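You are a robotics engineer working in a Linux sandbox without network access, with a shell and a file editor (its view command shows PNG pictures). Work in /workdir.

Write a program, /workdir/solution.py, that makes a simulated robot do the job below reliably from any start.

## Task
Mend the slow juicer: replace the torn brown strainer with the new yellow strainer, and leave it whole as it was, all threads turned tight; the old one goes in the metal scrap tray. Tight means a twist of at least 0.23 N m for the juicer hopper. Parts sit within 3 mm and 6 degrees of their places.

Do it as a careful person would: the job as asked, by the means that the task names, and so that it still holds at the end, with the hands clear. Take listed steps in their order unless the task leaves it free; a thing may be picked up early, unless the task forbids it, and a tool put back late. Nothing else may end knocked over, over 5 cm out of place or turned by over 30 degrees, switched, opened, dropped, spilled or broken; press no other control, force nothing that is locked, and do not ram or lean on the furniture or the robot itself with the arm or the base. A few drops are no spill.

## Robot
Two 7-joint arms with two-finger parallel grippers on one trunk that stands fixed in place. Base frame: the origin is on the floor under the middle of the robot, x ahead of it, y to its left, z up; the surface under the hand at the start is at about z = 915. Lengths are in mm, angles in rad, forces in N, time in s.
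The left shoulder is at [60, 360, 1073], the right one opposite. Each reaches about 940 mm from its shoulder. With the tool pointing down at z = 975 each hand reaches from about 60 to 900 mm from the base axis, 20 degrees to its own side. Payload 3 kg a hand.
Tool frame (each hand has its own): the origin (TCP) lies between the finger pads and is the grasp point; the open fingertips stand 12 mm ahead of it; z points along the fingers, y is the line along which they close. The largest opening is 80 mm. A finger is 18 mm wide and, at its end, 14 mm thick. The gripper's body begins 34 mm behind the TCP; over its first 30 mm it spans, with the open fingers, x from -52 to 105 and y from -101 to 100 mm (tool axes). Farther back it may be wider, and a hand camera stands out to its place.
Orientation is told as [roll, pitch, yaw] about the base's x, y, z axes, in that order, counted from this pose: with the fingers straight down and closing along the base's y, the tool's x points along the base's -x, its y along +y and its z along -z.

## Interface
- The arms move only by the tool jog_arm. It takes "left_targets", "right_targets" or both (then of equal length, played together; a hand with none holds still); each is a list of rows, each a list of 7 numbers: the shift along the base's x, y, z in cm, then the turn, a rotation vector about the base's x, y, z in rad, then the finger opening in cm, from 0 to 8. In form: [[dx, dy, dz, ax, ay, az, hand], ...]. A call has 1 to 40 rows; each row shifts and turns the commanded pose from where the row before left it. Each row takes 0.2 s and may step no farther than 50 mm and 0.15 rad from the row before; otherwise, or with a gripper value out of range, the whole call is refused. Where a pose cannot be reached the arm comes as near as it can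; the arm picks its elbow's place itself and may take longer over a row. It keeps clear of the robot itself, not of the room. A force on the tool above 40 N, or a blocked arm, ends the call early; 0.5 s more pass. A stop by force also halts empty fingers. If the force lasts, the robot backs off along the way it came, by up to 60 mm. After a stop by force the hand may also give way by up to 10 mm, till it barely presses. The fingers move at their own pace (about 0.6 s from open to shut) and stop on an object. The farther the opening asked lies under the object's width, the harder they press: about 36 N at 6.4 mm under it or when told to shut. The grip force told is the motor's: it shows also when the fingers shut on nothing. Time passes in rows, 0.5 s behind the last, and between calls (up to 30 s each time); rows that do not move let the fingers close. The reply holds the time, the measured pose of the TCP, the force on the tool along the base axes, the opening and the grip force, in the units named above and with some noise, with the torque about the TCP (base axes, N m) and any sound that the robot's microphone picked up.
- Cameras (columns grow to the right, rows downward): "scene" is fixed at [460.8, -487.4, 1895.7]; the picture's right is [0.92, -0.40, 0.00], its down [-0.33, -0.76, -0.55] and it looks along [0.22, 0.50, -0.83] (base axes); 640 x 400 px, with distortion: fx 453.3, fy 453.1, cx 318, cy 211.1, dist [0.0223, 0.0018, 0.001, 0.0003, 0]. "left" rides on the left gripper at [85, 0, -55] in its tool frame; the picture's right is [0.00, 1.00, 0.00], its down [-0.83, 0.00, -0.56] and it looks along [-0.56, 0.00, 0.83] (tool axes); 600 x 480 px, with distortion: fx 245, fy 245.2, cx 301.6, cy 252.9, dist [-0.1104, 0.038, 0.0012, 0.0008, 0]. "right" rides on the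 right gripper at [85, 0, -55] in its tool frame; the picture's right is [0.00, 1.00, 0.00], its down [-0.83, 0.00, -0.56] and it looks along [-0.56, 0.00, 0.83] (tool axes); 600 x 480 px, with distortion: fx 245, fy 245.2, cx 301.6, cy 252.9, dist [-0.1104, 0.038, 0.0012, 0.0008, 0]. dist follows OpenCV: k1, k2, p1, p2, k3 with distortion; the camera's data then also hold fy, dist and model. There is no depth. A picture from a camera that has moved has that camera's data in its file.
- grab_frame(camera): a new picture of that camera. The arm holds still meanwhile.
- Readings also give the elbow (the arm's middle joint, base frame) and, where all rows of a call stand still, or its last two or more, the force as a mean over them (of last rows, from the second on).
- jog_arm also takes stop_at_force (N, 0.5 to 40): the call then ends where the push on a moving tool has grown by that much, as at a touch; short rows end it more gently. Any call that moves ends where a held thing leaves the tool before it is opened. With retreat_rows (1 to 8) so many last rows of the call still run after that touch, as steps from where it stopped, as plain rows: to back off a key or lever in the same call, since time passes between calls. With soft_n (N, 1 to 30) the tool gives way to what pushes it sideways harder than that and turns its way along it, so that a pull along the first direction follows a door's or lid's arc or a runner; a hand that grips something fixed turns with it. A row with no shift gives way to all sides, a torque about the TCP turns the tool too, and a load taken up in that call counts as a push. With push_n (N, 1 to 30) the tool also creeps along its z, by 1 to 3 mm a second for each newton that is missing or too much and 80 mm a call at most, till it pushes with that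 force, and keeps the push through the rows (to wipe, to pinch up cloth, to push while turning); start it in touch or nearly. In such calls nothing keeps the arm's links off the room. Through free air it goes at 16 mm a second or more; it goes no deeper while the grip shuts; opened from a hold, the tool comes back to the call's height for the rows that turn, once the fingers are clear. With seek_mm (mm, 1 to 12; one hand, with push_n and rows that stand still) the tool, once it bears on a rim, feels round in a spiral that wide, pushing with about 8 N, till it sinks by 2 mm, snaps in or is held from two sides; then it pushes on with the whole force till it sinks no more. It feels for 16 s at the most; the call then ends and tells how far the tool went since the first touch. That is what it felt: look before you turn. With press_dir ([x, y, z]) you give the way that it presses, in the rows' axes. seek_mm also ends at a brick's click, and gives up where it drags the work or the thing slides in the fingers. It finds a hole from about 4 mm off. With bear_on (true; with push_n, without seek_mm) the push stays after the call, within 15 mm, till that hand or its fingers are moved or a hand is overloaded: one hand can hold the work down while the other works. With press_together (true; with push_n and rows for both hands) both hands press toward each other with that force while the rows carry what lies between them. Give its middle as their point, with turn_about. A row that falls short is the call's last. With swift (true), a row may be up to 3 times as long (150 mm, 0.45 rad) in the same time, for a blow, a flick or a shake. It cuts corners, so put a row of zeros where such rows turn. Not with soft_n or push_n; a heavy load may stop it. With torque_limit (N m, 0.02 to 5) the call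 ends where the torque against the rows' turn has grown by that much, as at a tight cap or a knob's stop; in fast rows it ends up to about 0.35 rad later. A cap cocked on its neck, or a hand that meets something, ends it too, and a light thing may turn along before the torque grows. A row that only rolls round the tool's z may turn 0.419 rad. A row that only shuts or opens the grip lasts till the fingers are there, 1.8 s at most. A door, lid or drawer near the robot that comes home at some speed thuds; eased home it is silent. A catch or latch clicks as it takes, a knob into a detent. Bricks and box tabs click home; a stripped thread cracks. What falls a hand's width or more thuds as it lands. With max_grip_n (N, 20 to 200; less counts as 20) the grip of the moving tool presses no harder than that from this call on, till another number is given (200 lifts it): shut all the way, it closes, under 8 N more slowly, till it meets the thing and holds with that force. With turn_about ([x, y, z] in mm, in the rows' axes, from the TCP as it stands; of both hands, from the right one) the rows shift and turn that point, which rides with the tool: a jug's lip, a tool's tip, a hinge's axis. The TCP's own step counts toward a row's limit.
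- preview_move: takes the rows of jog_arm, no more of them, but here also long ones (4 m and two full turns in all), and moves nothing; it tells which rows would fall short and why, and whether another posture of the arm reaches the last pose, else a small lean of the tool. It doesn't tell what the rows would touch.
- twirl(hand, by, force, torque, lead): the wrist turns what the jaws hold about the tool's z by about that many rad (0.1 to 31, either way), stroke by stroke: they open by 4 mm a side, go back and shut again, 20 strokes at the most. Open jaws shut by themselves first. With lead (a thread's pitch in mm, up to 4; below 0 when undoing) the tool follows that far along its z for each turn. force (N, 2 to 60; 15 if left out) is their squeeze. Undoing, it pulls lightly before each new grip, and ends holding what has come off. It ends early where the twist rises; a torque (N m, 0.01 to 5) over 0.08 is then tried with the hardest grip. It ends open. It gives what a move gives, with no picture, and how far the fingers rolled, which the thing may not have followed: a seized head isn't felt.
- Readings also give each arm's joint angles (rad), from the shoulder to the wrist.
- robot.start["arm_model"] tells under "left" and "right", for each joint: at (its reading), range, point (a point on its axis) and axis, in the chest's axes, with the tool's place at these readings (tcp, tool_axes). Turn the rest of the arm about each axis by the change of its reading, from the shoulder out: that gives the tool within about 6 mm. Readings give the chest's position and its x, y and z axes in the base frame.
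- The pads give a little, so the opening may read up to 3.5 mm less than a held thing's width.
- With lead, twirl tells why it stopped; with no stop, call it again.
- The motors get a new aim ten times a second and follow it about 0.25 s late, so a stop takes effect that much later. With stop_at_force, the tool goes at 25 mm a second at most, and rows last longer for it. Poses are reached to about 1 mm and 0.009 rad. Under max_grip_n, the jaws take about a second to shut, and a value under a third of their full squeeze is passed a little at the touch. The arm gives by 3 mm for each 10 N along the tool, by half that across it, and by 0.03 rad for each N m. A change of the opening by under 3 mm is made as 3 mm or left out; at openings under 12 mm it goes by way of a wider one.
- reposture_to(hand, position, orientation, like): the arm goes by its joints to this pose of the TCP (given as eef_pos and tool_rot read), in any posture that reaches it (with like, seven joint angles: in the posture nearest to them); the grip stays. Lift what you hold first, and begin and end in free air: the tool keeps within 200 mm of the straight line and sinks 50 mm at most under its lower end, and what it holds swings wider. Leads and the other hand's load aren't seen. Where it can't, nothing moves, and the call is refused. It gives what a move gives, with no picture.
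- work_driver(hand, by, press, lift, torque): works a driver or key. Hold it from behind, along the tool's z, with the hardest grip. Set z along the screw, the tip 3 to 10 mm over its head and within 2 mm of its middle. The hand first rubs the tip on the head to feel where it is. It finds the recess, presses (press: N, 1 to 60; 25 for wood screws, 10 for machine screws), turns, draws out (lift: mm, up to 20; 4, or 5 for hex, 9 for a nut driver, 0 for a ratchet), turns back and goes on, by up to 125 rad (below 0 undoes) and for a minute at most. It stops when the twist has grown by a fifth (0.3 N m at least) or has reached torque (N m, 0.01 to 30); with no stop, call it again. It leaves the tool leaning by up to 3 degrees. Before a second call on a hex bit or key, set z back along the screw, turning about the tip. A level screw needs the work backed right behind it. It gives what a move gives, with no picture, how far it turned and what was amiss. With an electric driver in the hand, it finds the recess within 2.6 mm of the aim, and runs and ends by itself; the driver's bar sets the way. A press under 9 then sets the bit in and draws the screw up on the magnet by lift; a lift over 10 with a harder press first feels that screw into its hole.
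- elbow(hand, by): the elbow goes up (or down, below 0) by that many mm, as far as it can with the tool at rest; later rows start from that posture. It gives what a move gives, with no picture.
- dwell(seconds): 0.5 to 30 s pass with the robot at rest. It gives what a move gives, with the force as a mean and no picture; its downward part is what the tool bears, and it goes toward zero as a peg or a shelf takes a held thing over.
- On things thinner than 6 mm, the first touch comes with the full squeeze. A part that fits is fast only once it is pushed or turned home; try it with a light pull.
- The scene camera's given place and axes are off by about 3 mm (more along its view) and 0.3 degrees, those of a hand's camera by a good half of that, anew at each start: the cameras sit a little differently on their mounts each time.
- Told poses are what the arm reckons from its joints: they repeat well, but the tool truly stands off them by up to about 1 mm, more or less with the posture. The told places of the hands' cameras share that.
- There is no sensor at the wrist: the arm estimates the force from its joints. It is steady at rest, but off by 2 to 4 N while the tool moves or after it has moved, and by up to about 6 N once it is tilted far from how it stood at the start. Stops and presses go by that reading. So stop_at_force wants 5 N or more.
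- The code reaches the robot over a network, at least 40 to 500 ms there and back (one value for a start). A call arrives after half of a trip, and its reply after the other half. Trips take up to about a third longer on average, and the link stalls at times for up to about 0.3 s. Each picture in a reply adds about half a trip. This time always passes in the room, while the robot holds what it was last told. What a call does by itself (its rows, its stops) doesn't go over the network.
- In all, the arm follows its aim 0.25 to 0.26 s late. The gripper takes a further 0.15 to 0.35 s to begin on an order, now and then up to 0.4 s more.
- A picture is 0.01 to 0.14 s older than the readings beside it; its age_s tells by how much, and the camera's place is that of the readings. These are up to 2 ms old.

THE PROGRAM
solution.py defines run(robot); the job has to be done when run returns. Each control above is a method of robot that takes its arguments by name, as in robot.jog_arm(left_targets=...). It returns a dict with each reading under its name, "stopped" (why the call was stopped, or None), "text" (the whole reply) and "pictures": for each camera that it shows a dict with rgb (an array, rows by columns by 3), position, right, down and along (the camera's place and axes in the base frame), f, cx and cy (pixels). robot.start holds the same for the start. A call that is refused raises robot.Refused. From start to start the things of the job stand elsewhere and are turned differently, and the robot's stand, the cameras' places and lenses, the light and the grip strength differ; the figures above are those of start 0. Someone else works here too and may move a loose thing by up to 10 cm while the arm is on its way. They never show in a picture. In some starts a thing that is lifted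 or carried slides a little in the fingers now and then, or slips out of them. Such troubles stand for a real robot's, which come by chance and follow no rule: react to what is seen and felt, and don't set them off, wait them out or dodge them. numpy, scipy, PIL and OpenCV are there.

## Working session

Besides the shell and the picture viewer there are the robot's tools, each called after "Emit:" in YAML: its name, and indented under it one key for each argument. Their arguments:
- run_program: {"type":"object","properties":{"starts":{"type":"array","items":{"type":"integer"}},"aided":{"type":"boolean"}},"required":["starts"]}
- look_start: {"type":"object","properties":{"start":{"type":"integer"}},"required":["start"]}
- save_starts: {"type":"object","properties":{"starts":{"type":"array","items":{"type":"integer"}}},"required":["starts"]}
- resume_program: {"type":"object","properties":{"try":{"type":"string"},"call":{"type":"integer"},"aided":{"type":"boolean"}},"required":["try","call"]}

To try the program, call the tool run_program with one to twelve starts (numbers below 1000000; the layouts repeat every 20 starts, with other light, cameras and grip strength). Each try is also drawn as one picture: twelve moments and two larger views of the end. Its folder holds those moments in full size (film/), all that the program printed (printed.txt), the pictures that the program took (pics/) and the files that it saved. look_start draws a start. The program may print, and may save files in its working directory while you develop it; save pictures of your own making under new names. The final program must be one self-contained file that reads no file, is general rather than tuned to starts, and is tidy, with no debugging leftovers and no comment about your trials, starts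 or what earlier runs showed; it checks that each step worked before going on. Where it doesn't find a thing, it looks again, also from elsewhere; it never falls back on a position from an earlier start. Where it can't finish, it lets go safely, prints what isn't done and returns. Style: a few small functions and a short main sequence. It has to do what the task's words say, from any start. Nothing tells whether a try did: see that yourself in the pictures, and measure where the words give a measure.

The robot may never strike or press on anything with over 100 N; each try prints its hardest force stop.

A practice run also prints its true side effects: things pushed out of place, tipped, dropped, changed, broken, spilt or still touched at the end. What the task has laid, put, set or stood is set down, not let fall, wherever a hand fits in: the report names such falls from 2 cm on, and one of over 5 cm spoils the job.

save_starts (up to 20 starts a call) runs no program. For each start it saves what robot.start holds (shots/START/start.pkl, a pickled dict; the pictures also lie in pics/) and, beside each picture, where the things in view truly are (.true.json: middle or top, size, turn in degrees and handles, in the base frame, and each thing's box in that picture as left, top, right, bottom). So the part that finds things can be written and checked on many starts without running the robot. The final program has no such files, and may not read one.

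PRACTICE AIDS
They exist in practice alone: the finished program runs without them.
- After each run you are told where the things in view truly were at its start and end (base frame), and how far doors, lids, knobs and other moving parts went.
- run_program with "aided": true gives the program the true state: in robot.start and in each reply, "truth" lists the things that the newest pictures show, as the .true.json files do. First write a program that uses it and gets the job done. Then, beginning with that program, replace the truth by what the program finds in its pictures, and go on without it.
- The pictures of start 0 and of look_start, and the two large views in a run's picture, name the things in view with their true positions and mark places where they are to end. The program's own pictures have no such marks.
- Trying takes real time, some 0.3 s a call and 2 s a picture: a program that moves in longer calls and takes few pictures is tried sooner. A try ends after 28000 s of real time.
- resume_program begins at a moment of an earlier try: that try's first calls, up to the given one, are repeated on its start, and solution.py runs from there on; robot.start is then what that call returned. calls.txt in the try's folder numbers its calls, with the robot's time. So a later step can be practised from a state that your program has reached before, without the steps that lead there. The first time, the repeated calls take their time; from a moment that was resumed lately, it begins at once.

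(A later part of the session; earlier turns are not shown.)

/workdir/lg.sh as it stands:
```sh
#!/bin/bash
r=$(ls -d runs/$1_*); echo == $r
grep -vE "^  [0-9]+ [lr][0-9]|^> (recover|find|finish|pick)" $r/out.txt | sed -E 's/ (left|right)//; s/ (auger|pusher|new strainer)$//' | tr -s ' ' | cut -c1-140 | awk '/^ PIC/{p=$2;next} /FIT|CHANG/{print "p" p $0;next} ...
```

```bash
cd /workdir; cp main.py main_v6.py; ./lg.sh 076 14; grep -B4 -m1 "did not get" runs/076_*/out.txt | sed -E 's/ t=[0-9.]+//; s/Tz=[-0-9.]+ //' | cut -c1-230; ./lg.sh 077 14;  grep -B4 -m1 "slipped" runs/077_*/out.txt | sed -E 's/ t=[0-9.]+//; s/Tz=[-0-9.]+ //' | cut -c1-160; ./lg.sh 078 14; grep -B4 -m1 "did not get" runs/078_*/out.txt | sed -E 's/ t=[0-9.]+//; s/Tz=[-0-9.]+ //' | cut -c1-230
```

```text
== runs/076_start22
('028_start22', 290.0)
p0 CHANGES [[489.0, -121.0], [560.0, 466.0], [925.0, 409.0]]
p4 FIT SCREW 0.47 0.47 0.32 0.29 [925.2 398.8 949.5] [ 46. -31.7] err [ 1.3 -1.3 -1.3] - 0.19 0.47
> grasp auger [910.2 400.5 972.1] [920.4 402.1 948.2]
SETBACK grasp the hand did not get where it was sent
p5 CHANGES [[488.0, -122.0], [558.0, 468.0], [925.0, 409.0]]
p9 FIT SCREW 0.47 0.47 0.34 0.28 [926. 399.5 948.7] [ 47.1 -30.3] err [ 1.4 -1.5 -1.9] - 0.18 0.47
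> grasp auger [869.6 419.5 979.4] [886.5 424.9 943.5]
SETBACK grasp something is in the hand's way
p10 CHANGES [[488.0, -121.0], [556.0, 468.0], [927.0, 411.0]]
p14 FIT SCREW 0.46 0.46 0.34 0.28 [925.9 399.4 948.6] [ 47.2 -30.1] err [ 1.3 -1.7 -2.1] - 0.13 0.46
> grasp auger [907.9 394.9 968.5] [921. 402.6 947.4]
SETBACK grasp something is in the hand's way
p15 CHANGES [[487.0, -122.0], [556.0, 468.0], [928.0, 411.0]]
  17 l2 p=[767.3, 293.9, 1088.1] r=[0.005, 0.002, -0.093] F=[1.1, 0.5, -1.5] w=45.2 e=[ 291  358 1304]  
> grasp left auger [910.2 400.5 972.1] [920.4 402.1 948.2]
  18 l16 p=[767.5, 294.0, 1087.9] r=[-0.003, -0.002, -1.925] F=[0.9, 0.3, -1.2] w=45.2 e=[ 296  385 1297]  
  19 l16 p=[901.8, 395.3, 1053.0] r=[-0.264, 0.294, 2.592] F=[-3.2, 1.2, 0.9] w=44.9 e=[ 352  417 1207] STOP in row 16 (left hand): the force on the tool passed its limit at 40 N (the readings are from after the stop); the command
SETBACK grasp the left hand did not get where it was sent
== runs/077_start9
('028_start9', 311.0)
p0 CHANGES [[526.0, 246.0], [775.0, 172.0]]
p4 FIT SCREW 0.30 0.25 0.55 0.38 [777.8 126.5 947.9] [ -4.3 -56.4] err [0.5 2. 0.2] - 0.33 0.46
> grasp auger [788.3 173.2 984.7] [781.4 173.8 945.3]
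> lay_out
SETBACK lay_out the auger slipped out of the fingers
p5 CHANGES [[525.0, 246.0], [719.0, 558.0]]
p9 NOFIT SCREW 0.12 0.22 0.03 0.13 [562.7 160. 948.3] [-53.6 16. ] err [-239.6 190.9 -1.5] - 0.10 0.18
p13 NOFIT SCREW 0.35 0.10 0.09 0.22 [651. 534.5 947.2] [39.2 40.1] err [-209.6 550.3 -2.2] - 0.25 0.28
p17 NOFIT SCREW 0.16 0.06 0.15 -0.01 [705.8 103.9 949.7] [56.5 0.4] err [-165.7 144.6 2. ] - - 0.16
END
  25 l5 p=[781.5, 173.1, 965.7] r=[-0.14, -0.009, -1.679] F=[1.0, 0.0, -3.1] w=52.5 e=[ 359  334 1201]  
> lay_out left
  26 l12 p=[781.7, 173.9, 1186.6] r=[0.119, -0.04, -1.686] F=[-0.6, -0.6, -1.1] w=52.5 e=[ 317  332 1272]  
  27 l15 p=[781.1, 174.0, 1187.9] r=[0.077, -0.103, -0.735] F=[1.2, 0.1, -2.0] w=35.3 e=[ 314  325 1275] STOP in row 9 (left hand): the held thing left the tool
SETBACK lay_out the auger slipped out of the fingers
== runs/078_start11
('029_start11', 292.1)
p3 NOFIT SCREW 0.28 0.31 0.12 0.16 [548.8 166.3 949.5] [-40. -39.8] err [-14. 2.3 6.3] 0.27 0.27 0.29
p4 CHANGES [[466.0, -148.0], [644.0, 303.0], [531.0, -150.0], [585.0, 197.0], [723.0, 77.0], [785.0, 681.0], [857.0, 76.0], [876.0, -123.0]]
p8 NOFIT SCREW 0.14 0.33 0.30 0.14 [550.3 182.2 948.9] [-54.3 -15.2] err [-3.5 2.7 5.5] - 0.31 0.31
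p12 NOFIT SCREW 0.12 0.29 0.09 0.06 [636.3 14.1 987. ] [-0. 0.] err [ 48.3 -174.9 14. ] - 0.21 0.20
SETBACK find the hand did not get where it was sent
END
  49 l1 p=[626.1, -61.5, 1183.5] r=[-0.002, -0.004, -0.644] F=[-0.4, 0.1, -1.0] w=49.8 e=[ 262  236 1298]  
  PIC 15
  51 l14 p=[516.8, -163.1, 1129.0] r=[-0.005, 0.0, -0.854] F=[0.9, -0.6, -2.2] w=49.8 e=[ 229  222 1316]  
  52 l6 p=[517.1, -162.8, 1129.1] r=[-0.005, 0.0, -0.852] F=[1.0, -0.7, -2.1] w=49.8 e=[ 229  222 1316]  
SETBACK find the left hand did not get where it was sent
```

```bash
cd /workdir && ls && wc -l main.py && cat main.py | sed -n 1,330p
```

```text
L.py
aided.py
ba.pkl
ba.py
cands.pkl
cases.pkl
core.py
dbg_tail.py
e.py
ed.py
exp_tail.py
fallen.pkl
geo.py
held.py
lg.sh
lib.py
main.py
main_v1.py
main_v2.py
main_v3.py
main_v4.py
main_v5.py
main_v6.py
maps.py
mkcases.py
mont.py
out.txt
ov.py
pics
res_tail.py
rows.pkl
rs.sh
runs
shots
solution.py
start0
summ.py
t1.py
t10.py
t11.py
t12.py
t13.py
t14.py
t15.py
t16.py
t17.py
t2.py
t20.py
t21.py
t22.py
t23.py
t24.py
t25.py
t26.py
t27.py
t3.py
t4.py
t5.py
t6.py
t7.py
t8.py
t9.py
tw_tail.py
vis.py
944 main.py
"""Mend the slow juicer: take it apart, swap the torn strainer for the new one, rebuild it.

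Lengths are in mm, in the base frame. A thing's pose is the middle of its top and its axis.
Things are found by fitting their outlines to the edges in the hand cameras' pictures.
"""
from collections import namedtuple
from functools import partial

import cv2
import numpy as np
from scipy.spatial.transform import Rotation

UP = np.array([0.0, 0.0, 1.0])
LEVEL = np.array([1.0, 1.0, 0.0])
FINGERS_DOWN = np.diag([-1.0, 1.0, -1.0])
FINGERTIPS = 12.0  # ahead of the TCP
COUNTER = 915.0
TRAY_FLOOR, TRAY_RIM = COUNTER + 4, COUNTER + 28
SPOUT_TOP, SPOUT_REACH = COUNTER + 160, 118
ASLANT = -0.8  # the hand's lean when it takes a fallen part to stand it up
TIGHT = 0.4  # N m, with a margin over the 0.23 that the hopper needs
THREAD_TURN, THREAD_RISE = 1.6, 1.45  # the hopper's thread: its length in rad, and mm per rad

# profile: (radius, height from the top), foot first; rings: further circles on it;
# shade: a circle on it and the range of its brightness beside the counter's;
# least: the edge match that counts as seen; slack: its freedom in height and tilt;
# round_from: the height from which it is truly round.
Shape = namedtuple("Shape", "profile rings shade least slack round_from", defaults=(-np.inf,))
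PLUG = Shape(((20.5, -80), (22.7, -78), (22.7, -25.5), (28.4, -25.4), (28, -20.5), (13, -20), (13, -2), (11.8, -0.4)),
             (), (8, 0, 0.6, 9), 0.4, (2, 0.003))
FUNNEL = Shape(((73.5, -85), (73.5, -71.5), (27, -53), (27, 0)), ((24.5, 0),), (50, -62, 0, 0.65), 0.45, (4, 0.1))
SCREW = Shape(((20, -72), (25.5, -34), (9, -19), (8.7, -0.8)), (), (5, 0, 0, 0.65), 0.4, (0.3, 0.003), -20)
BASKET = Shape(((30, -72), (30, -64), (47, -10.1), (50, -10), (50, 0)), ((46, 0),), (30, 0, 0, 0.7), 0.6, (5, 0.15))
EMPTY_BOWL = Shape(((69, -84), (16.5, -70), (15.5, -64)), ((69, 0),), (40, -76, 0.5, 9), 0.4, (0.3, 0.003))
WHOLE_LID = FUNNEL._replace(profile=FUNNEL.profile + ((28.4, 0.1), (28, 4.5), (13, 5), (13, 23), (11.8, 24.6)),
                            rings=(), least=0.42, slack=(4, 0.003))

# seat: the height of its top in the juicer; entry: how far above that it first meets the juicer;
# grip: the TCP's height from its top; loose, firm: finger openings (cm); width: the reading when held;
# fallen: the tilt of its axis and the height of its top when it lies on its side; body: its width across that.
# The strainers are held from inside, by spreading the fingers against the rim.
Part = namedtuple("Part", "name shape seat entry grip loose firm width fallen body", defaults=(0,) * 7)
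BOWL = Part("bowl", EMPTY_BOWL, COUNTER + 205)
OLD = Part("torn strainer", BASKET, COUNTER + 203, 10, 1, 4.5, 7, 63.3, (1.26, 51), 62)
NEW = OLD._replace(name="new strainer")
AUGER = Part("auger", SCREW, COUNTER + 213, 24, -6, 4.5, 0, 17.2, (1.38, 34), 49)
HOPPER = Part("hopper", FUNNEL, COUNTER + 280, 10, -17, 8, 0, 54)
PUSHER = Part("pusher", PLUG, COUNTER + 305, 55, -4.5, 5, 0, 24.3, (1.46, 31), 45)


class Setback(Exception):
    """A step went wrong; it may be tried again."""


class DeadEnd(Exception):
    """A step went wrong, and trying again would not help."""


# ---------------------------------------------------------------- geometry

def unit(vector):
    return vector / np.linalg.norm(vector, axis=-1, keepdims=True)


def apart(a, b):
    return np.linalg.norm(np.subtract(a, b)[..., :2], axis=-1)


def at_height(point, z):
    return point * LEVEL + z * UP


def heading(vector):
    return np.arctan2(vector[..., 1], vector[..., 0])


def turn(vector):
    return Rotation.from_rotvec(vector).as_matrix()


def tipped_to(axis):
    """The least turn that takes the vertical to this axis."""
    return turn(np.cross(UP, axis) / np.sinc(np.arccos(np.clip(axis[2], -1, 1)) / np.pi))


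def turn_between(start, end):
    return Rotation.from_matrix(end @ start.T).as_rotvec()


def tilted_axes(tilt, count):
    return [turn(UP * a) @ [np.sin(tilt), 0, np.cos(tilt)] for a in np.arange(count) * 2 * np.pi / count]


def lies(axis):
    return axis[2] < 0.6


def grid(half, step):
    line = np.arange(-half + step / 2, half, step)
    return np.stack(np.meshgrid(line, line, [0.0], indexing="ij"), -1).reshape(-1, 3)


def height(part):
    return -part.shape.profile[0][1]


def radius(part):
    return max(r for r, _ in part.shape.profile + part.shape.rings)


# ---------------------------------------------------------------- seeing

def sample(image, uv):
    uv = uv.astype(np.float32)
    return cv2.remap(image, uv[..., 0], uv[..., 1], cv2.INTER_LINEAR)


class View:
    """A hand camera's picture with its colours, its edge directions and its lens."""

    def __init__(self, picture, opening, correction):
        self.picture, self.opening = picture, opening
        self.eye = np.array(picture["position"], float) + correction
        self.axes = np.array([picture[k] for k in ("right", "down", "along")], float)
        lab = cv2.cvtColor(picture["rgb"].astype(np.float32) / 255, cv2.COLOR_RGB2Lab) * np.float32([1, 1.5, 1.5])
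        self.lab = cv2.GaussianBlur(lab, (0, 0), 0.7)
        clear = self.shows(np.dstack(np.indices(lab.shape[:2])[::-1]))
        self.brightness = np.percentile(lab[clear, 0], 75)
        gy, gx = np.gradient(cv2.GaussianBlur(lab, (0, 0), 1.2), axis=(0, 1))
        xx, yy, xy = (gx * gx).sum(2), (gy * gy).sum(2), (gx * gy).sum(2)
        doubled = np.dstack([xx - yy, 2 * xy]) * (clear / (xx + yy + 1))[..., None]
        self.directions = cv2.GaussianBlur(doubled.astype(np.float32), (0, 0), 1.2)

    def project(self, points):
        lens = self.picture
        rays = (points - self.eye) @ self.axes.T
        x, y = (np.clip(rays[..., k] / np.maximum(rays[..., 2], 1), -3, 3) for k in (0, 1))
        k1, k2, p1, p2, k3 = lens["dist"]
        r2 = x * x + y * y
        gain = 1 + r2 * (k1 + r2 * (k2 + r2 * k3))
        u = x * gain + 2 * p1 * x * y + p2 * (r2 + 2 * x * x)
        v = y * gain + 2 * p2 * x * y + p1 * (r2 + 2 * y * y)
        return np.stack([lens["f"] * u + lens["cx"], lens["fy"] * v + lens["cy"]], -1)

    def shows(self, uv):
        """Which of these pixels lie in the picture and are not covered by the hand."""
        u, v = uv[..., 0], uv[..., 1]
        below = v - self.picture["cy"]
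        between_fingers = (abs(u - self.picture["cx"]) < 1.1 * self.opening) & (below < 165)
        return (u > 4) & (u < self.lab.shape[1] - 4) & (v > 4) & ((below < 61) | between_fingers)

    def normals(self, points, tangents):
        return unit(self.project(points + 0.1 * tangents) - self.project(points) + 1e-9)[:, ::-1] * [1, -1]

    def match(self, points, tangents, shifts):
        """How well the picture's edges run along this outline (-1 to 1), for each shift of it."""
        a, b = self.normals(points, tangents).T
        seen = sample(self.directions, self.project(points + shifts[:, None]))
        return (seen * np.c_[a * a - b * b, 2 * a * b]).sum(2).mean(1)

    def nearest_edges(self, uv, normals, span):
        """How far along each normal the next edge lies (px), and whether there is one."""
        steps = np.arange(-span - 1, span + 1.1, 0.5)
        lines = uv[:, None] + steps[:, None] * normals[:, None]
        aside = 1.5 * normals[:, None, ::-1] * [1, -1]
        colour = sum(sample(self.lab, lines + k * aside) for k in (-1, 0, 1)) / 3
        slope = np.linalg.norm(colour[:, 2:] - colour[:, :-2], axis=2)
        before, here, after, steps = slope[:, :-2], slope[:, 1:-1], slope[:, 2:], steps[2:-2]
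        peaks = here * ((here >= before) & (here >= after))
        best = np.arange(len(uv)), np.argmax(peaks * np.exp(-(steps / span) ** 2), 1)
        fraction = 0.25 * (before - after)[best] / np.minimum((before - 2 * here + after)[best], -1e-6)
        return steps[best[1]] + fraction, peaks[best] > 1.2

    def shade_fits(self, shape, top, axis):
        r, z, low, high = shape.shade
        circle = top + z * axis + r * np.array(tilted_axes(np.pi / 2, 16)) @ tipped_to(axis).T
        return low < np.median(sample(self.lab, self.project(circle[None]))[..., 0]) / self.brightness < high


def outline(shape, top, axis, eye):
    """Points and tangents along those edges of a round thing that the eye can see."""
    frame = tipped_to(axis)
    eye = (eye - top) @ frame
    rows = [(r, a, z, 1, 0, 0) for r, z in shape.profile + shape.rings
            for a in np.linspace(0, 2 * np.pi, int(12 + 1.2 * r), endpoint=False)]
    for (r0, z0), (r1, z1) in zip(shape.profile, shape.profile[1:]):
        flare = (r1 - r0) / (z1 - z0)
        grazing = (r0 - flare * (z0 - eye[2])) / (np.hypot(eye[0], eye[1]) + 1e-6)
        if abs(grazing) < 1:
            rows += [(r0 + flare * (z - z0), heading(eye) + side * np.arccos(grazing), z, 0, flare, 1)
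                     for z in np.arange(z0 + 2, z1, 3) for side in (-1, 1)]
    r, a, z, around, out, up = np.array(rows).T
    points = np.c_[r * np.cos(a), r * np.sin(a), z]
    tangents = np.c_[out * np.cos(a) - around * np.sin(a), out * np.sin(a) + around * np.cos(a), up]
    radii, heights = np.array(shape.profile).T
    rays = points[:, None] + np.arange(1, 120, 2)[:, None] * unit(eye - points)[:, None]
    seen = ~(apart(rays, UP) < np.interp(rays[..., 2], heights, radii, 0, 0) - 0.3).any(1)
    return top + points[seen] @ frame.T, tangents[seen] @ frame.T


def tray_outline(middle, yaw, _eye):
    """Points and tangents along the rim and the floor of the square tray."""
    side = np.array([(half, along, z) for half, z in ((74, 0), (66, TRAY_FLOOR - TRAY_RIM))
                     for along in np.linspace(-52, 52, 10)])
    frames = [turn(UP * (yaw + k * np.pi / 2)) for k in range(4)]
    return middle + np.vstack([side @ f.T for f in frames]), np.repeat([f[:, 1] for f in frames], len(side), 0)


def search(view, edges, centre, half, variants, step=3):
    """(match, place, variant) for the best place in each tile of a level square, best first."""
    tile = min(half, 30)
    shifts, peaks = grid(tile, step), []
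    for middle in centre + grid(half, 2 * tile):
        for variant in variants:
            matches = view.match(*edges(middle, variant, view.eye), shifts)
            peaks.append((matches.max(), middle + shifts[matches.argmax()], variant))
    return sorted(peaks, key=lambda peak: -peak[0])


def likeness(views, shape, top, axis):
    """How well the edges run along a thing's outline at this pose, in the two views that show it best."""
    scores = []
    for view in views:
        points, tangents = outline(shape, top, axis, view.eye)
        in_sight = max(view.shows(view.project(points)).mean(), 0.6)
        scores.append(view.match(points, tangents, np.zeros((1, 3)))[0] / in_sight)
    return np.mean(sorted(scores)[-2:])


def misfit(view, shape, top, axis, across, span):
    """How far each point of the outline is off an edge, whether it counts, and how shifts and tilts move it."""
    points, tangents = outline(shape, top, axis, view.eye)
    uv, normals = view.project(points), view.normals(points, tangents)
    miss, good = view.nearest_edges(uv, normals, span)
    motions = list(np.eye(3)) + [np.cross(about, points - top) for about in across.T]
    slopes = np.array([((view.project(points + 1e-4 * motion) - uv) * normals).sum(1) * 1e4 for motion in motions])
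    return miss, good & view.shows(uv) & ((points - top) @ axis > shape.round_from), slopes.T


def fit(views, shape, top, axis, slack, spans):
    """Pull a pose onto the edges near it. slack: its freedom sideways, in height and in tilt."""
    scale, across = np.repeat(slack, (2, 1, 2)), tipped_to(axis)[:, :2]
    change, pose = np.zeros(5), (top, axis)
    for span in spans:
        miss, good, slopes = map(np.concatenate, zip(*(misfit(view, shape, *pose, across, span) for view in views)))
        slopes, step = slopes * scale, np.zeros(5)
        for _ in range(5):
            weights = 0.1 * good / (1 + ((miss - slopes @ step) * 3 / span) ** 2) ** 2
            step = np.linalg.solve(slopes.T * weights @ slopes + np.eye(5), slopes.T @ (weights * miss) - change)
        change += step
        pose = top + (change * scale)[:3], turn(across @ (change * scale)[3:]) @ axis
    return pose


def best_pose(views, shape, poses):
    """The (top, axis) among these that the views bear out best, or None if none is good enough."""
    scored = [(likeness(views, shape, *pose), pose) for pose in poses if pose]
    score, pose = max(scored, key=lambda entry: entry[0], default=(-1, None))
    return pose if score > shape.least else None


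def best_fit(views, shape, guesses, slack):
    return best_pose(views, shape, [fit(views, shape, *guess, slack, spans)
                                    for guess in guesses for spans in ((3, 2, 2), (8, 6, 4, 3, 2, 2))])


def locate(views, shape, centre, half, taken=(), axes=None):
    """The pose of a thing whose top lies in a level square, but in none of the taken (middle, radius)."""
    edges, guesses = partial(outline, shape), []
    axes = axes or [UP] + (tilted_axes(0.26, 8) if shape.slack[1] > 0.05 else [])
    for view in views:
        peaks = [(top, axis) for _, top, axis in search(view, edges, centre, half, axes)[:200]
                 if view.shade_fits(shape, top, axis) and all(apart(top, middle) > r for middle, r in taken)]
        guesses += [search(view, edges, top, 3, [axis], step=1)[0][1:] for top, axis in peaks[:8]]
    return best_fit(views, shape, guesses, (6, *shape.slack))


def locate_fallen(views, part, centre, half, taken=()):
    tilt, z = part.fallen
    shape = part.shape._replace(least=0, slack=(4, 0.1), round_from=-np.inf)
    return locate(views, shape, at_height(centre, COUNTER + z), half, taken, tilted_axes(tilt, 24))


def locate_tray(view, centre, half, least):
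    score, middle, _ = search(view, tray_outline, at_height(centre, TRAY_RIM), half, np.radians(range(0, 90, 6)))[0]
    return middle if score > least else None


class Overview:
    """The counter as it first looked from a high place, on a grid of places."""
    HALF, STEP = 480, 4

    def __init__(self, view, centre):
        self.places = at_height(centre, COUNTER) + grid(self.HALF, self.STEP)
        self.colour, self.in_sight = self.seen_in(view)
        slope = np.linalg.norm(np.dstack(np.gradient(self.colour, axis=(0, 1))), axis=2)
        bare = np.pad(self.in_sight & (slope < 2), 1).astype(np.uint8)
        _, labels, sizes, _ = cv2.connectedComponentsWithStats(bare, connectivity=4)
        counter = (labels == 1 + np.argmax(sizes[1:, cv2.CC_STAT_AREA])).astype(np.uint8)
        self.room = self.STEP * cv2.distanceTransform(counter, cv2.DIST_L2, 5)[1:-1, 1:-1].ravel()  # bare all round

    def seen_in(self, view):
        uv = view.project(self.places).reshape(2 * self.HALF // self.STEP, -1, 2)
        return cv2.GaussianBlur(cv2.medianBlur(sample(view.lab, uv), 5), (0, 0), 1), view.shows(uv)

    def clutter(self, points):
        """From 0 where all these points are well over bare counter, to 1 where none is."""
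        side = len(self.colour)
        index = ((points - self.places[0])[:, :2] / self.STEP).astype(int).clip(0, side - 1) @ [side, 1]
        return np.maximum(1 - self.room[index] / 25, 0).mean()

    def changes(self, view, things):
        """The middles of the patches that look different in a new view, other than by these (top, radius)."""
        colour, in_sight = self.seen_in(view)
        both = self.in_sight & in_sight
        difference = colour * np.median(self.colour[both, 0] / colour[both, 0]) - self.colour
        changed = (both & (np.linalg.norm(difference, axis=2) > 12)).ravel()
        rays = np.linspace(self.places[changed], view.eye, 40)
        changed[changed] = ~np.any([(apart(rays, top) < r) & (rays[..., 2] < top[2]) for top, r in things], (0, 1))
        patches = cv2.morphologyEx(changed.reshape(both.shape).astype(np.uint8), cv2.MORPH_OPEN, np.ones((5, 5)))
        count, labels = cv2.connectedComponents(patches)
        middles = [self.places[labels.ravel() == k].mean(0) for k in range(1, count)]
        return [middle + 0.05 * (view.eye - middle) for middle in middles]


# ---------------------------------------------------------------- one arm

class Arm:
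    def __init__(self, robot, side):
        self.robot, self.side = robot, side
```

```bash
cd /workdir && sed -n 330,640p main.py
```

```text
        self.robot, self.side = robot, side
        self.sign = 1 if side == "left" else -1
        self.shoulder = np.array([60, 360 * self.sign, 1073.0])
        self.lookouts = [np.array([x, y * self.sign, COUNTER + 415]) for x, y in ((480, 300), (560, 160), (540, 480))]
        self.spins = self.sign * 0.3 * np.arange(-10, 2)  # those that leave the wrist room to turn a thread
        self.opening, self.camera_error = 8.0, np.zeros(3)
        self.load = self.load_top = self.load_axis = None  # what is held, and its pose in the tool's frame
        self.load_width = 0.0  # the fingers' reading while they hold it
        self.spin = 0.0  # how the hand was spun to take it
        self.rest = None  # (reluctance, place) where it may be put down
        self.blocked = []  # the poses that have come to nothing
        self.read(robot.start)

    def read(self, reply):
        self.position = np.array(reply[f"{self.side}_eef_pos"], float)
        self.rotation = Rotation.from_euler("xyz", reply[f"{self.side}_tool_rot"]).as_matrix() @ FINGERS_DOWN
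        self.width, self.twist = reply[f"{self.side}_width"], reply[f"{self.side}_ft_torque"][2]

    def jog(self, rows, **options):
        """Play the rows; returns whether they were stopped."""
        for first in range(0, len(rows), 40):
            targets = np.array(rows[first:first + 40], float).tolist()
            reply = self.robot.jog_arm(**{f"{self.side}_targets": targets}, **options)
            self.read(reply)
            if self.load and abs(self.width - self.load_width) > 3.5:
                name, self.load = self.load.name, None
                raise Setback(f"the {name} slipped out of the fingers")
            if reply["stopped"]:
                return True
        return False

    def move(self, goal, rotation=None, step=20, floor=None, touch=None):
        """Go straight to a pose, but not under the floor. With touch (N), returns whether it touched."""
        rotation = self.rotation if rotation is None else rotation
        for _ in range(2):
            swing = turn_between(self.rotation, rotation)
            count = 1 + int(max(np.linalg.norm(goal - self.position) / step, np.linalg.norm(swing) / 0.12))
            rows, place, facing = [], self.position, self.rotation
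            for share in np.arange(1, count + 1) / count:
                to = self.position + share * (goal - self.position)
                to[2] = max(to[2], floor(to) if floor else 0)
                leaning = self.leaning(to, turn(share * swing) @ self.rotation)
                shift, twist = (to - place) / 10, turn_between(facing, leaning)
                parts = 1 + int(max(np.linalg.norm(shift) / 4, np.linalg.norm(twist) / 0.145))
                rows += [[*shift / parts, *twist / parts, self.opening]] * parts
                place, facing = to, leaning
            if self.jog(rows, **({"stop_at_force": touch} if touch else {})):
                if touch:
                    return True
                break
            if np.linalg.norm(place - self.position) < 5:
                return False
        raise Setback(f"the {self.side} hand did not get where it was sent")

    def settle(self, goal, rotation, tip=np.zeros(3)):
        """Go to a pose and trim it until the tip (a point in the tool's frame) is truly over its place."""
        self.move(goal, rotation)
        for _ in range(4):
            miss = (goal + rotation @ tip - self.position - self.rotation @ tip) * LEVEL
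            if np.linalg.norm(miss) < 0.6:
                return
            self.move(self.position + miss)

    def fingers(self, *openings):
        self.opening = openings[-1]
        rows = [[0] * 6 + [opening] for opening in openings + openings[-1:]]
        if self.jog(rows):
            self.jog(rows[-2:])

    def release(self):
        """Let go of the load where it stands; returns the pose of it."""
        part, self.load = self.load, None
        pose = self.position + self.rotation @ self.load_top, self.rotation @ self.load_axis
        if self.opening < self.width / 10:
            self.fingers(np.clip(self.width / 10 + 2, part.loose, 8))
            return pose
        start, inward = self.position + 1.5 * UP, -self.rotation @ self.load_axis
        self.move(start)  # spread fingers push down as they close, so ease them off
        self.fingers(*np.linspace(part.firm, part.loose, 6)[1:])
        for _ in range(4):  # a rim that clings to a finger is felt, and comes off, when the hand dips
            if not self.move(start + 10 * inward, step=3, touch=9):
                break
            self.move(start - 5 * inward)
        return pose

    def screw(self, angle, sink=0.0):
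        """Aim that much lower, then turn along the hopper's thread; returns the twist felt."""
        count = 1 + int(abs(angle) / 0.12)
        self.jog([[0, 0, -sink / 10, 0, 0, 0, self.opening]]
                 + [[0, 0, THREAD_RISE * angle / count / 10, 0, 0, angle / count, self.opening]] * count)
        return self.twist

    def look(self):
        self.jog([[0] * 6 + [self.opening]])
        picture = self.robot.grab_frame(camera=self.side)["pictures"][self.side]
        return View(picture, self.width, self.rotation @ self.camera_error)

    def measure_load(self, view):
        """Update the pose of the load in the fingers; returns how far down them it has slid."""
        part = self.load
        if part is not AUGER:  # the fingers hide the auger's only round end
            axis = self.rotation @ self.load_axis
            beside = self.rotation @ (self.load_top - (self.load_top @ self.load_axis) * self.load_axis)
            guesses = [(self.position + beside - z * axis, axis) for z in np.arange(part.grip, FINGERTIPS + 1, 3)]
            pose = best_fit([view], part.shape, guesses, (2, 3, 0.04))
            if not pose:
                return np.inf
            self.load_top, self.load_axis = (pose[0] - self.position) @ self.rotation, pose[1] @ self.rotation
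        return self.position[2] - self.load_height() - part.grip

    def load_height(self):
        return (self.position + self.rotation @ self.load_top)[2]

    def outward(self, point):
        return unit((point - self.shoulder) * LEVEL)

    def facing(self, point, spin=0.0, lean=0.0):
        """Fingers down at a point, spun from looking outward, and leaning about the line they close on."""
        return Rotation.from_euler("ZY", [heading(self.outward(point)) + spin, -lean]).as_matrix() @ FINGERS_DOWN

    def spin_of(self, point, ahead):
        """The spin, within the wrist's range, at which the hand's short side looks this way."""
        return self.sign * ((self.sign * (heading(ahead) - heading(self.outward(point))) + 3.9) % (2 * np.pi) - 3.9)

    def wrist(self, point, rotation):
        flange = point - 207 * rotation[:, 2]
        return flange + 88 * rotation @ unit((self.shoulder - flange) @ rotation * LEVEL)

    def reaches(self, point, rotation):
        return np.linalg.norm(self.wrist(point, rotation) - self.shoulder) < 708

    def hull(self, point, rotation):
        """Middles and radii of balls that cover the hand, its camera and the forearm at this pose."""
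        hand = point + np.array([[0, 65, -75], [0, -65, -75], [70, 0, -80], [0, 0, -140], [0, 0, -207]]) @ rotation.T
        wrist = self.wrist(point, rotation)
        elbow = self.shoulder + 0.4 * (wrist - self.shoulder) * LEVEL + 200 * UP
        return np.vstack([hand, np.linspace(wrist, elbow, 8)]), np.r_[[42] * 4, 60, [90] * 8]

    def misgiving(self, point, rotation):
        """A pose that came to nothing is not tried again, and others at its place only reluctantly."""
        return sum(np.inf if np.allclose(rotation, way, atol=0.2) else 0.2
                   for there, way in self.blocked if apart(point, there) < 30)

    def leaning(self, point, rotation):
        """This rotation, with the fingers swung outward as far as the reach demands."""
        for lean in np.arange(0, 0.7, 0.02):
            leaning = turn(lean * np.cross(self.outward(point), UP)) @ rotation
            if self.reaches(point, leaning):
                return leaning
        raise Setback(f"a place is out of the {self.side} arm's reach")

    def holding_at(self, top, spin=0.0):
        """The tool's pose that holds the load upright with its top at this point."""
        level = tipped_to(self.rotation @ self.load_axis).T @ self.rotation
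        rotation = turn(UP * (heading(self.outward(top)) + self.spin + spin - heading(-level[:, 0]))) @ level
        return top - rotation @ self.load_top, rotation


# ---------------------------------------------------------------- the job

class Job:
    def __init__(self, robot):
        self.left, self.right = Arm(robot, "left"), Arm(robot, "right")
        self.poses = {}  # where each part that is not in a hand was last known to be
        self.overviews = {}  # one for each arm
        self.juicer = self.tray = None

    def in_juicer(self, top):
        return apart(top, self.juicer) < 60 and top[2] > BOWL.seat - 40

    def seat(self, part):
        return at_height(self.juicer, part.seat)

    def floor(self, points, part=None):
        """The lowest height at which the TCP may pass these points, with or without a part in the hand."""
        stack = max(top[2] for other, (top, _) in self.poses.items() if other is not part)
        hanging = FINGERTIPS + (height(part) if part else 10)
        return hanging + np.interp(apart(points, self.juicer), [165, 265], [stack + 8, COUNTER + 115])

    def hindrance(self, arm, part, place, rotation):
        """Grows with how deep the hand or the forearm would come into the room that the other things need."""
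        if not arm.reaches(place + 20 * UP, rotation):
            return np.inf
        balls, radii = arm.hull(place, rotation)
        things = [(top, radius(other)) for other, (top, _) in self.poses.items() if other is not part]
        things.append((at_height(self.juicer, SPOUT_TOP), SPOUT_REACH))
        depths = [np.max(radii + np.minimum(r - apart(balls, top), top[2] - balls[:, 2])) for top, r in things]
        return np.inf if max(depths) > 90 else 0.02 * max(0, *depths) + arm.misgiving(place, rotation)

    def clutter(self, arm, place, rotation):
        """How much of the fingers and the hand would be over things other than the bare counter."""
        fingers = place + np.outer([-35, 35], rotation[:, 1])
        return 1.2 * self.overviews[arm].clutter(np.vstack([fingers, arm.hull(place, rotation)[0][:4]]))

    def clearest(self, arm, part, ways):
        """That (reluctance, place, rotation, ...) which is least hindered and least disliked."""
        costs = [way[0] + self.hindrance(arm, part, *way[1:3]) for way in ways]
        if min(costs, default=np.inf) == np.inf:
            raise DeadEnd(f"the hand has no room at the {part.name}")
        return ways[np.argmin(costs)]

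    def travel(self, arm, goal, rotation):
        """Up, across and down again, clear of the juicer and of what stands on the counter."""
        floor = partial(self.floor, part=arm.load)
        spin = arm.spin_of(arm.position, -arm.rotation[:, 0])
        sweep = heading(arm.outward(goal)) - heading(arm.outward(arm.position))
        swing = sweep + arm.spin_of(goal, -rotation[:, 0]) - spin
        if apart(goal, arm.position) > 30 or abs(swing) > 2.5:
            if arm.position[2] < floor(arm.position) - 2:
                arm.move(at_height(arm.position, floor(arm.position)))
            if abs(swing) > 2.5:  # the shortest turn could run the wrist into its stop
                arm.move(arm.position, arm.facing(arm.position, spin + swing / 2))
            arm.move(goal, rotation, floor=floor)
        there = np.linalg.norm(goal - arm.position) < 3 and np.allclose(rotation, arm.rotation, atol=0.02)
        if not there and arm.move(goal, rotation, touch=15):
            arm.blocked.append((goal, rotation))
            arm.move(arm.position + 30 * UP)
            raise Setback(f"something is in the {arm.side} hand's way")

    def withdraw(self, arm):
        if self.poses:
            self.travel(arm, arm.lookouts[0], FINGERS_DOWN)

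    def scan(self, arm, finder, name):
        """Look from one high place after another until the finder has a result."""
        for lookout in arm.lookouts:
            arm.move(lookout, FINGERS_DOWN)
            view, centre = arm.look(), lookout + [120, 0, 0]
            if arm not in self.overviews:
                self.overviews[arm] = Overview(view, centre)
            found = finder(view, centre)
            if found is not None:
                return found
        raise DeadEnd(f"the {name} was not found")

    def survey(self):
        self.tray = self.scan(self.right, partial(locate_tray, half=330, least=0.72), "scrap tray")
        self.right.move(self.right.lookouts[0], FINGERS_DOWN)
        spare = self.scan(self.left, lambda view, centre: locate(
            [view], BASKET._replace(least=0.65), at_height(centre, COUNTER + 78), 330), NEW.name)
        self.juicer, _ = self.scan(self.left, lambda view, centre: locate(
            [view], WHOLE_LID, at_height(centre, HOPPER.seat), 330), "juicer")
        self.poses = {part: (self.seat(part), UP) for part in (BOWL, OLD, AUGER, HOPPER, PUSHER)}
        self.poses[NEW] = spare[0], UP
        self.calibrate(self.left, WHOLE_LID, self.seat(HOPPER), 62)

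    def calibrate(self, arm, shape, top, above):
        """See the juicer from three sides; that tells its axis from the error in the camera's place."""
        shape, level, equations, sightings = shape._replace(slack=(5, 0.003)), top[2], [], []
        for spin in (1.4, 0, -1.4) * 2:
            place = at_height(top, level + above) - 25 * arm.outward(top)
            self.travel(arm, place, arm.facing(place, spin))
            views = [arm.look()]
            found = locate(views, shape, top, 30) or locate(views, shape, top, 120)
            if not found:
                continue
            top = found[0]
            equations.append(np.c_[np.eye(3)[:, :2], -arm.rotation])
            sightings.append(top - level * UP)
            matrix, seen = np.vstack(equations[-3:]), np.concatenate(sightings[-3:])
            solution = np.linalg.lstsq(matrix, seen, rcond=None)[0]
            if len(sightings) >= 3 and np.abs(matrix @ solution - seen).max() < 3:
                arm.camera_error = arm.camera_error + solution[2:]
                return self.shift_juicer(np.r_[solution[:2], 0])
        raise Setback("no three close views of the juicer agree")

    def shift_juicer(self, place):
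        for part, (top, axis) in self.poses.items():
            if self.in_juicer(top):
                self.poses[part] = top + (place - self.juicer) * LEVEL, axis
        self.juicer = place

    def look_over(self, arm, top):
        """Views of the surroundings of a place: from right above it, then from beside that."""
        for aside in ([0, 0], [-90, 0], [0, 130], [0, -130]):
            place = top + turn(UP * heading(arm.outward(top))) @ [*aside, 90 if self.in_juicer(top) else 150]
            place -= max(apart(place, arm.shoulder) - 710, 0) * arm.outward(place)
            place[2] = max(place[2], self.floor(place) + 25)
            self.travel(arm, place, arm.facing(place))
            yield arm.look()

    def others(self, part):
        """The patches of counter on which the other parts stand."""
        return [(top, radius(other) + radius(part) - 10) for other, (top, _) in self.poses.items()
                if other is not part and (other is BOWL or not self.in_juicer(top))]

    def spot(self, arm, part, near):
        """A part's pose near a point, from several views: in its seat, standing on the counter or lying there."""
        shape, taken, views = part.shape._replace(least=0), self.others(part), list(self.look_over(arm, near))
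        return best_pose(views, shape._replace(least=0.85 * min(part.shape.least, 0.5)), [
            apart(near, self.juicer) < 120 and locate(views, shape, self.seat(part), 30),
            locate(views, shape, at_height(near, COUNTER + height(part)), 120, taken),
            part.fallen and locate_fallen(views, part, near, 90, taken)])

    def find(self, arm, part):
        for near in self.likely_places(arm, part):
            found = self.spot(arm, part, near)
            if found and apart(found[0], near) > 80:
                found = self.spot(arm, part, found[0])
            if found:
                return self.note(part, found)
        raise DeadEnd(f"the {part.name} was not found")

    def likely_places(self, arm, part):
        """Where a missing part may be: in its seat, where the counter has changed, or where it was last."""
        last, _ = self.poses[part]
        if self.in_juicer(last):
            yield last
        self.withdraw(arm)
        things = [(top + 8 * UP, radius(other) + 8) for other, (top, _) in self.poses.items() if other is not part]
        things += [(self.seat(PUSHER) + 8 * UP, 40), (self.seat(OLD) + 35 * UP, 85)]
```

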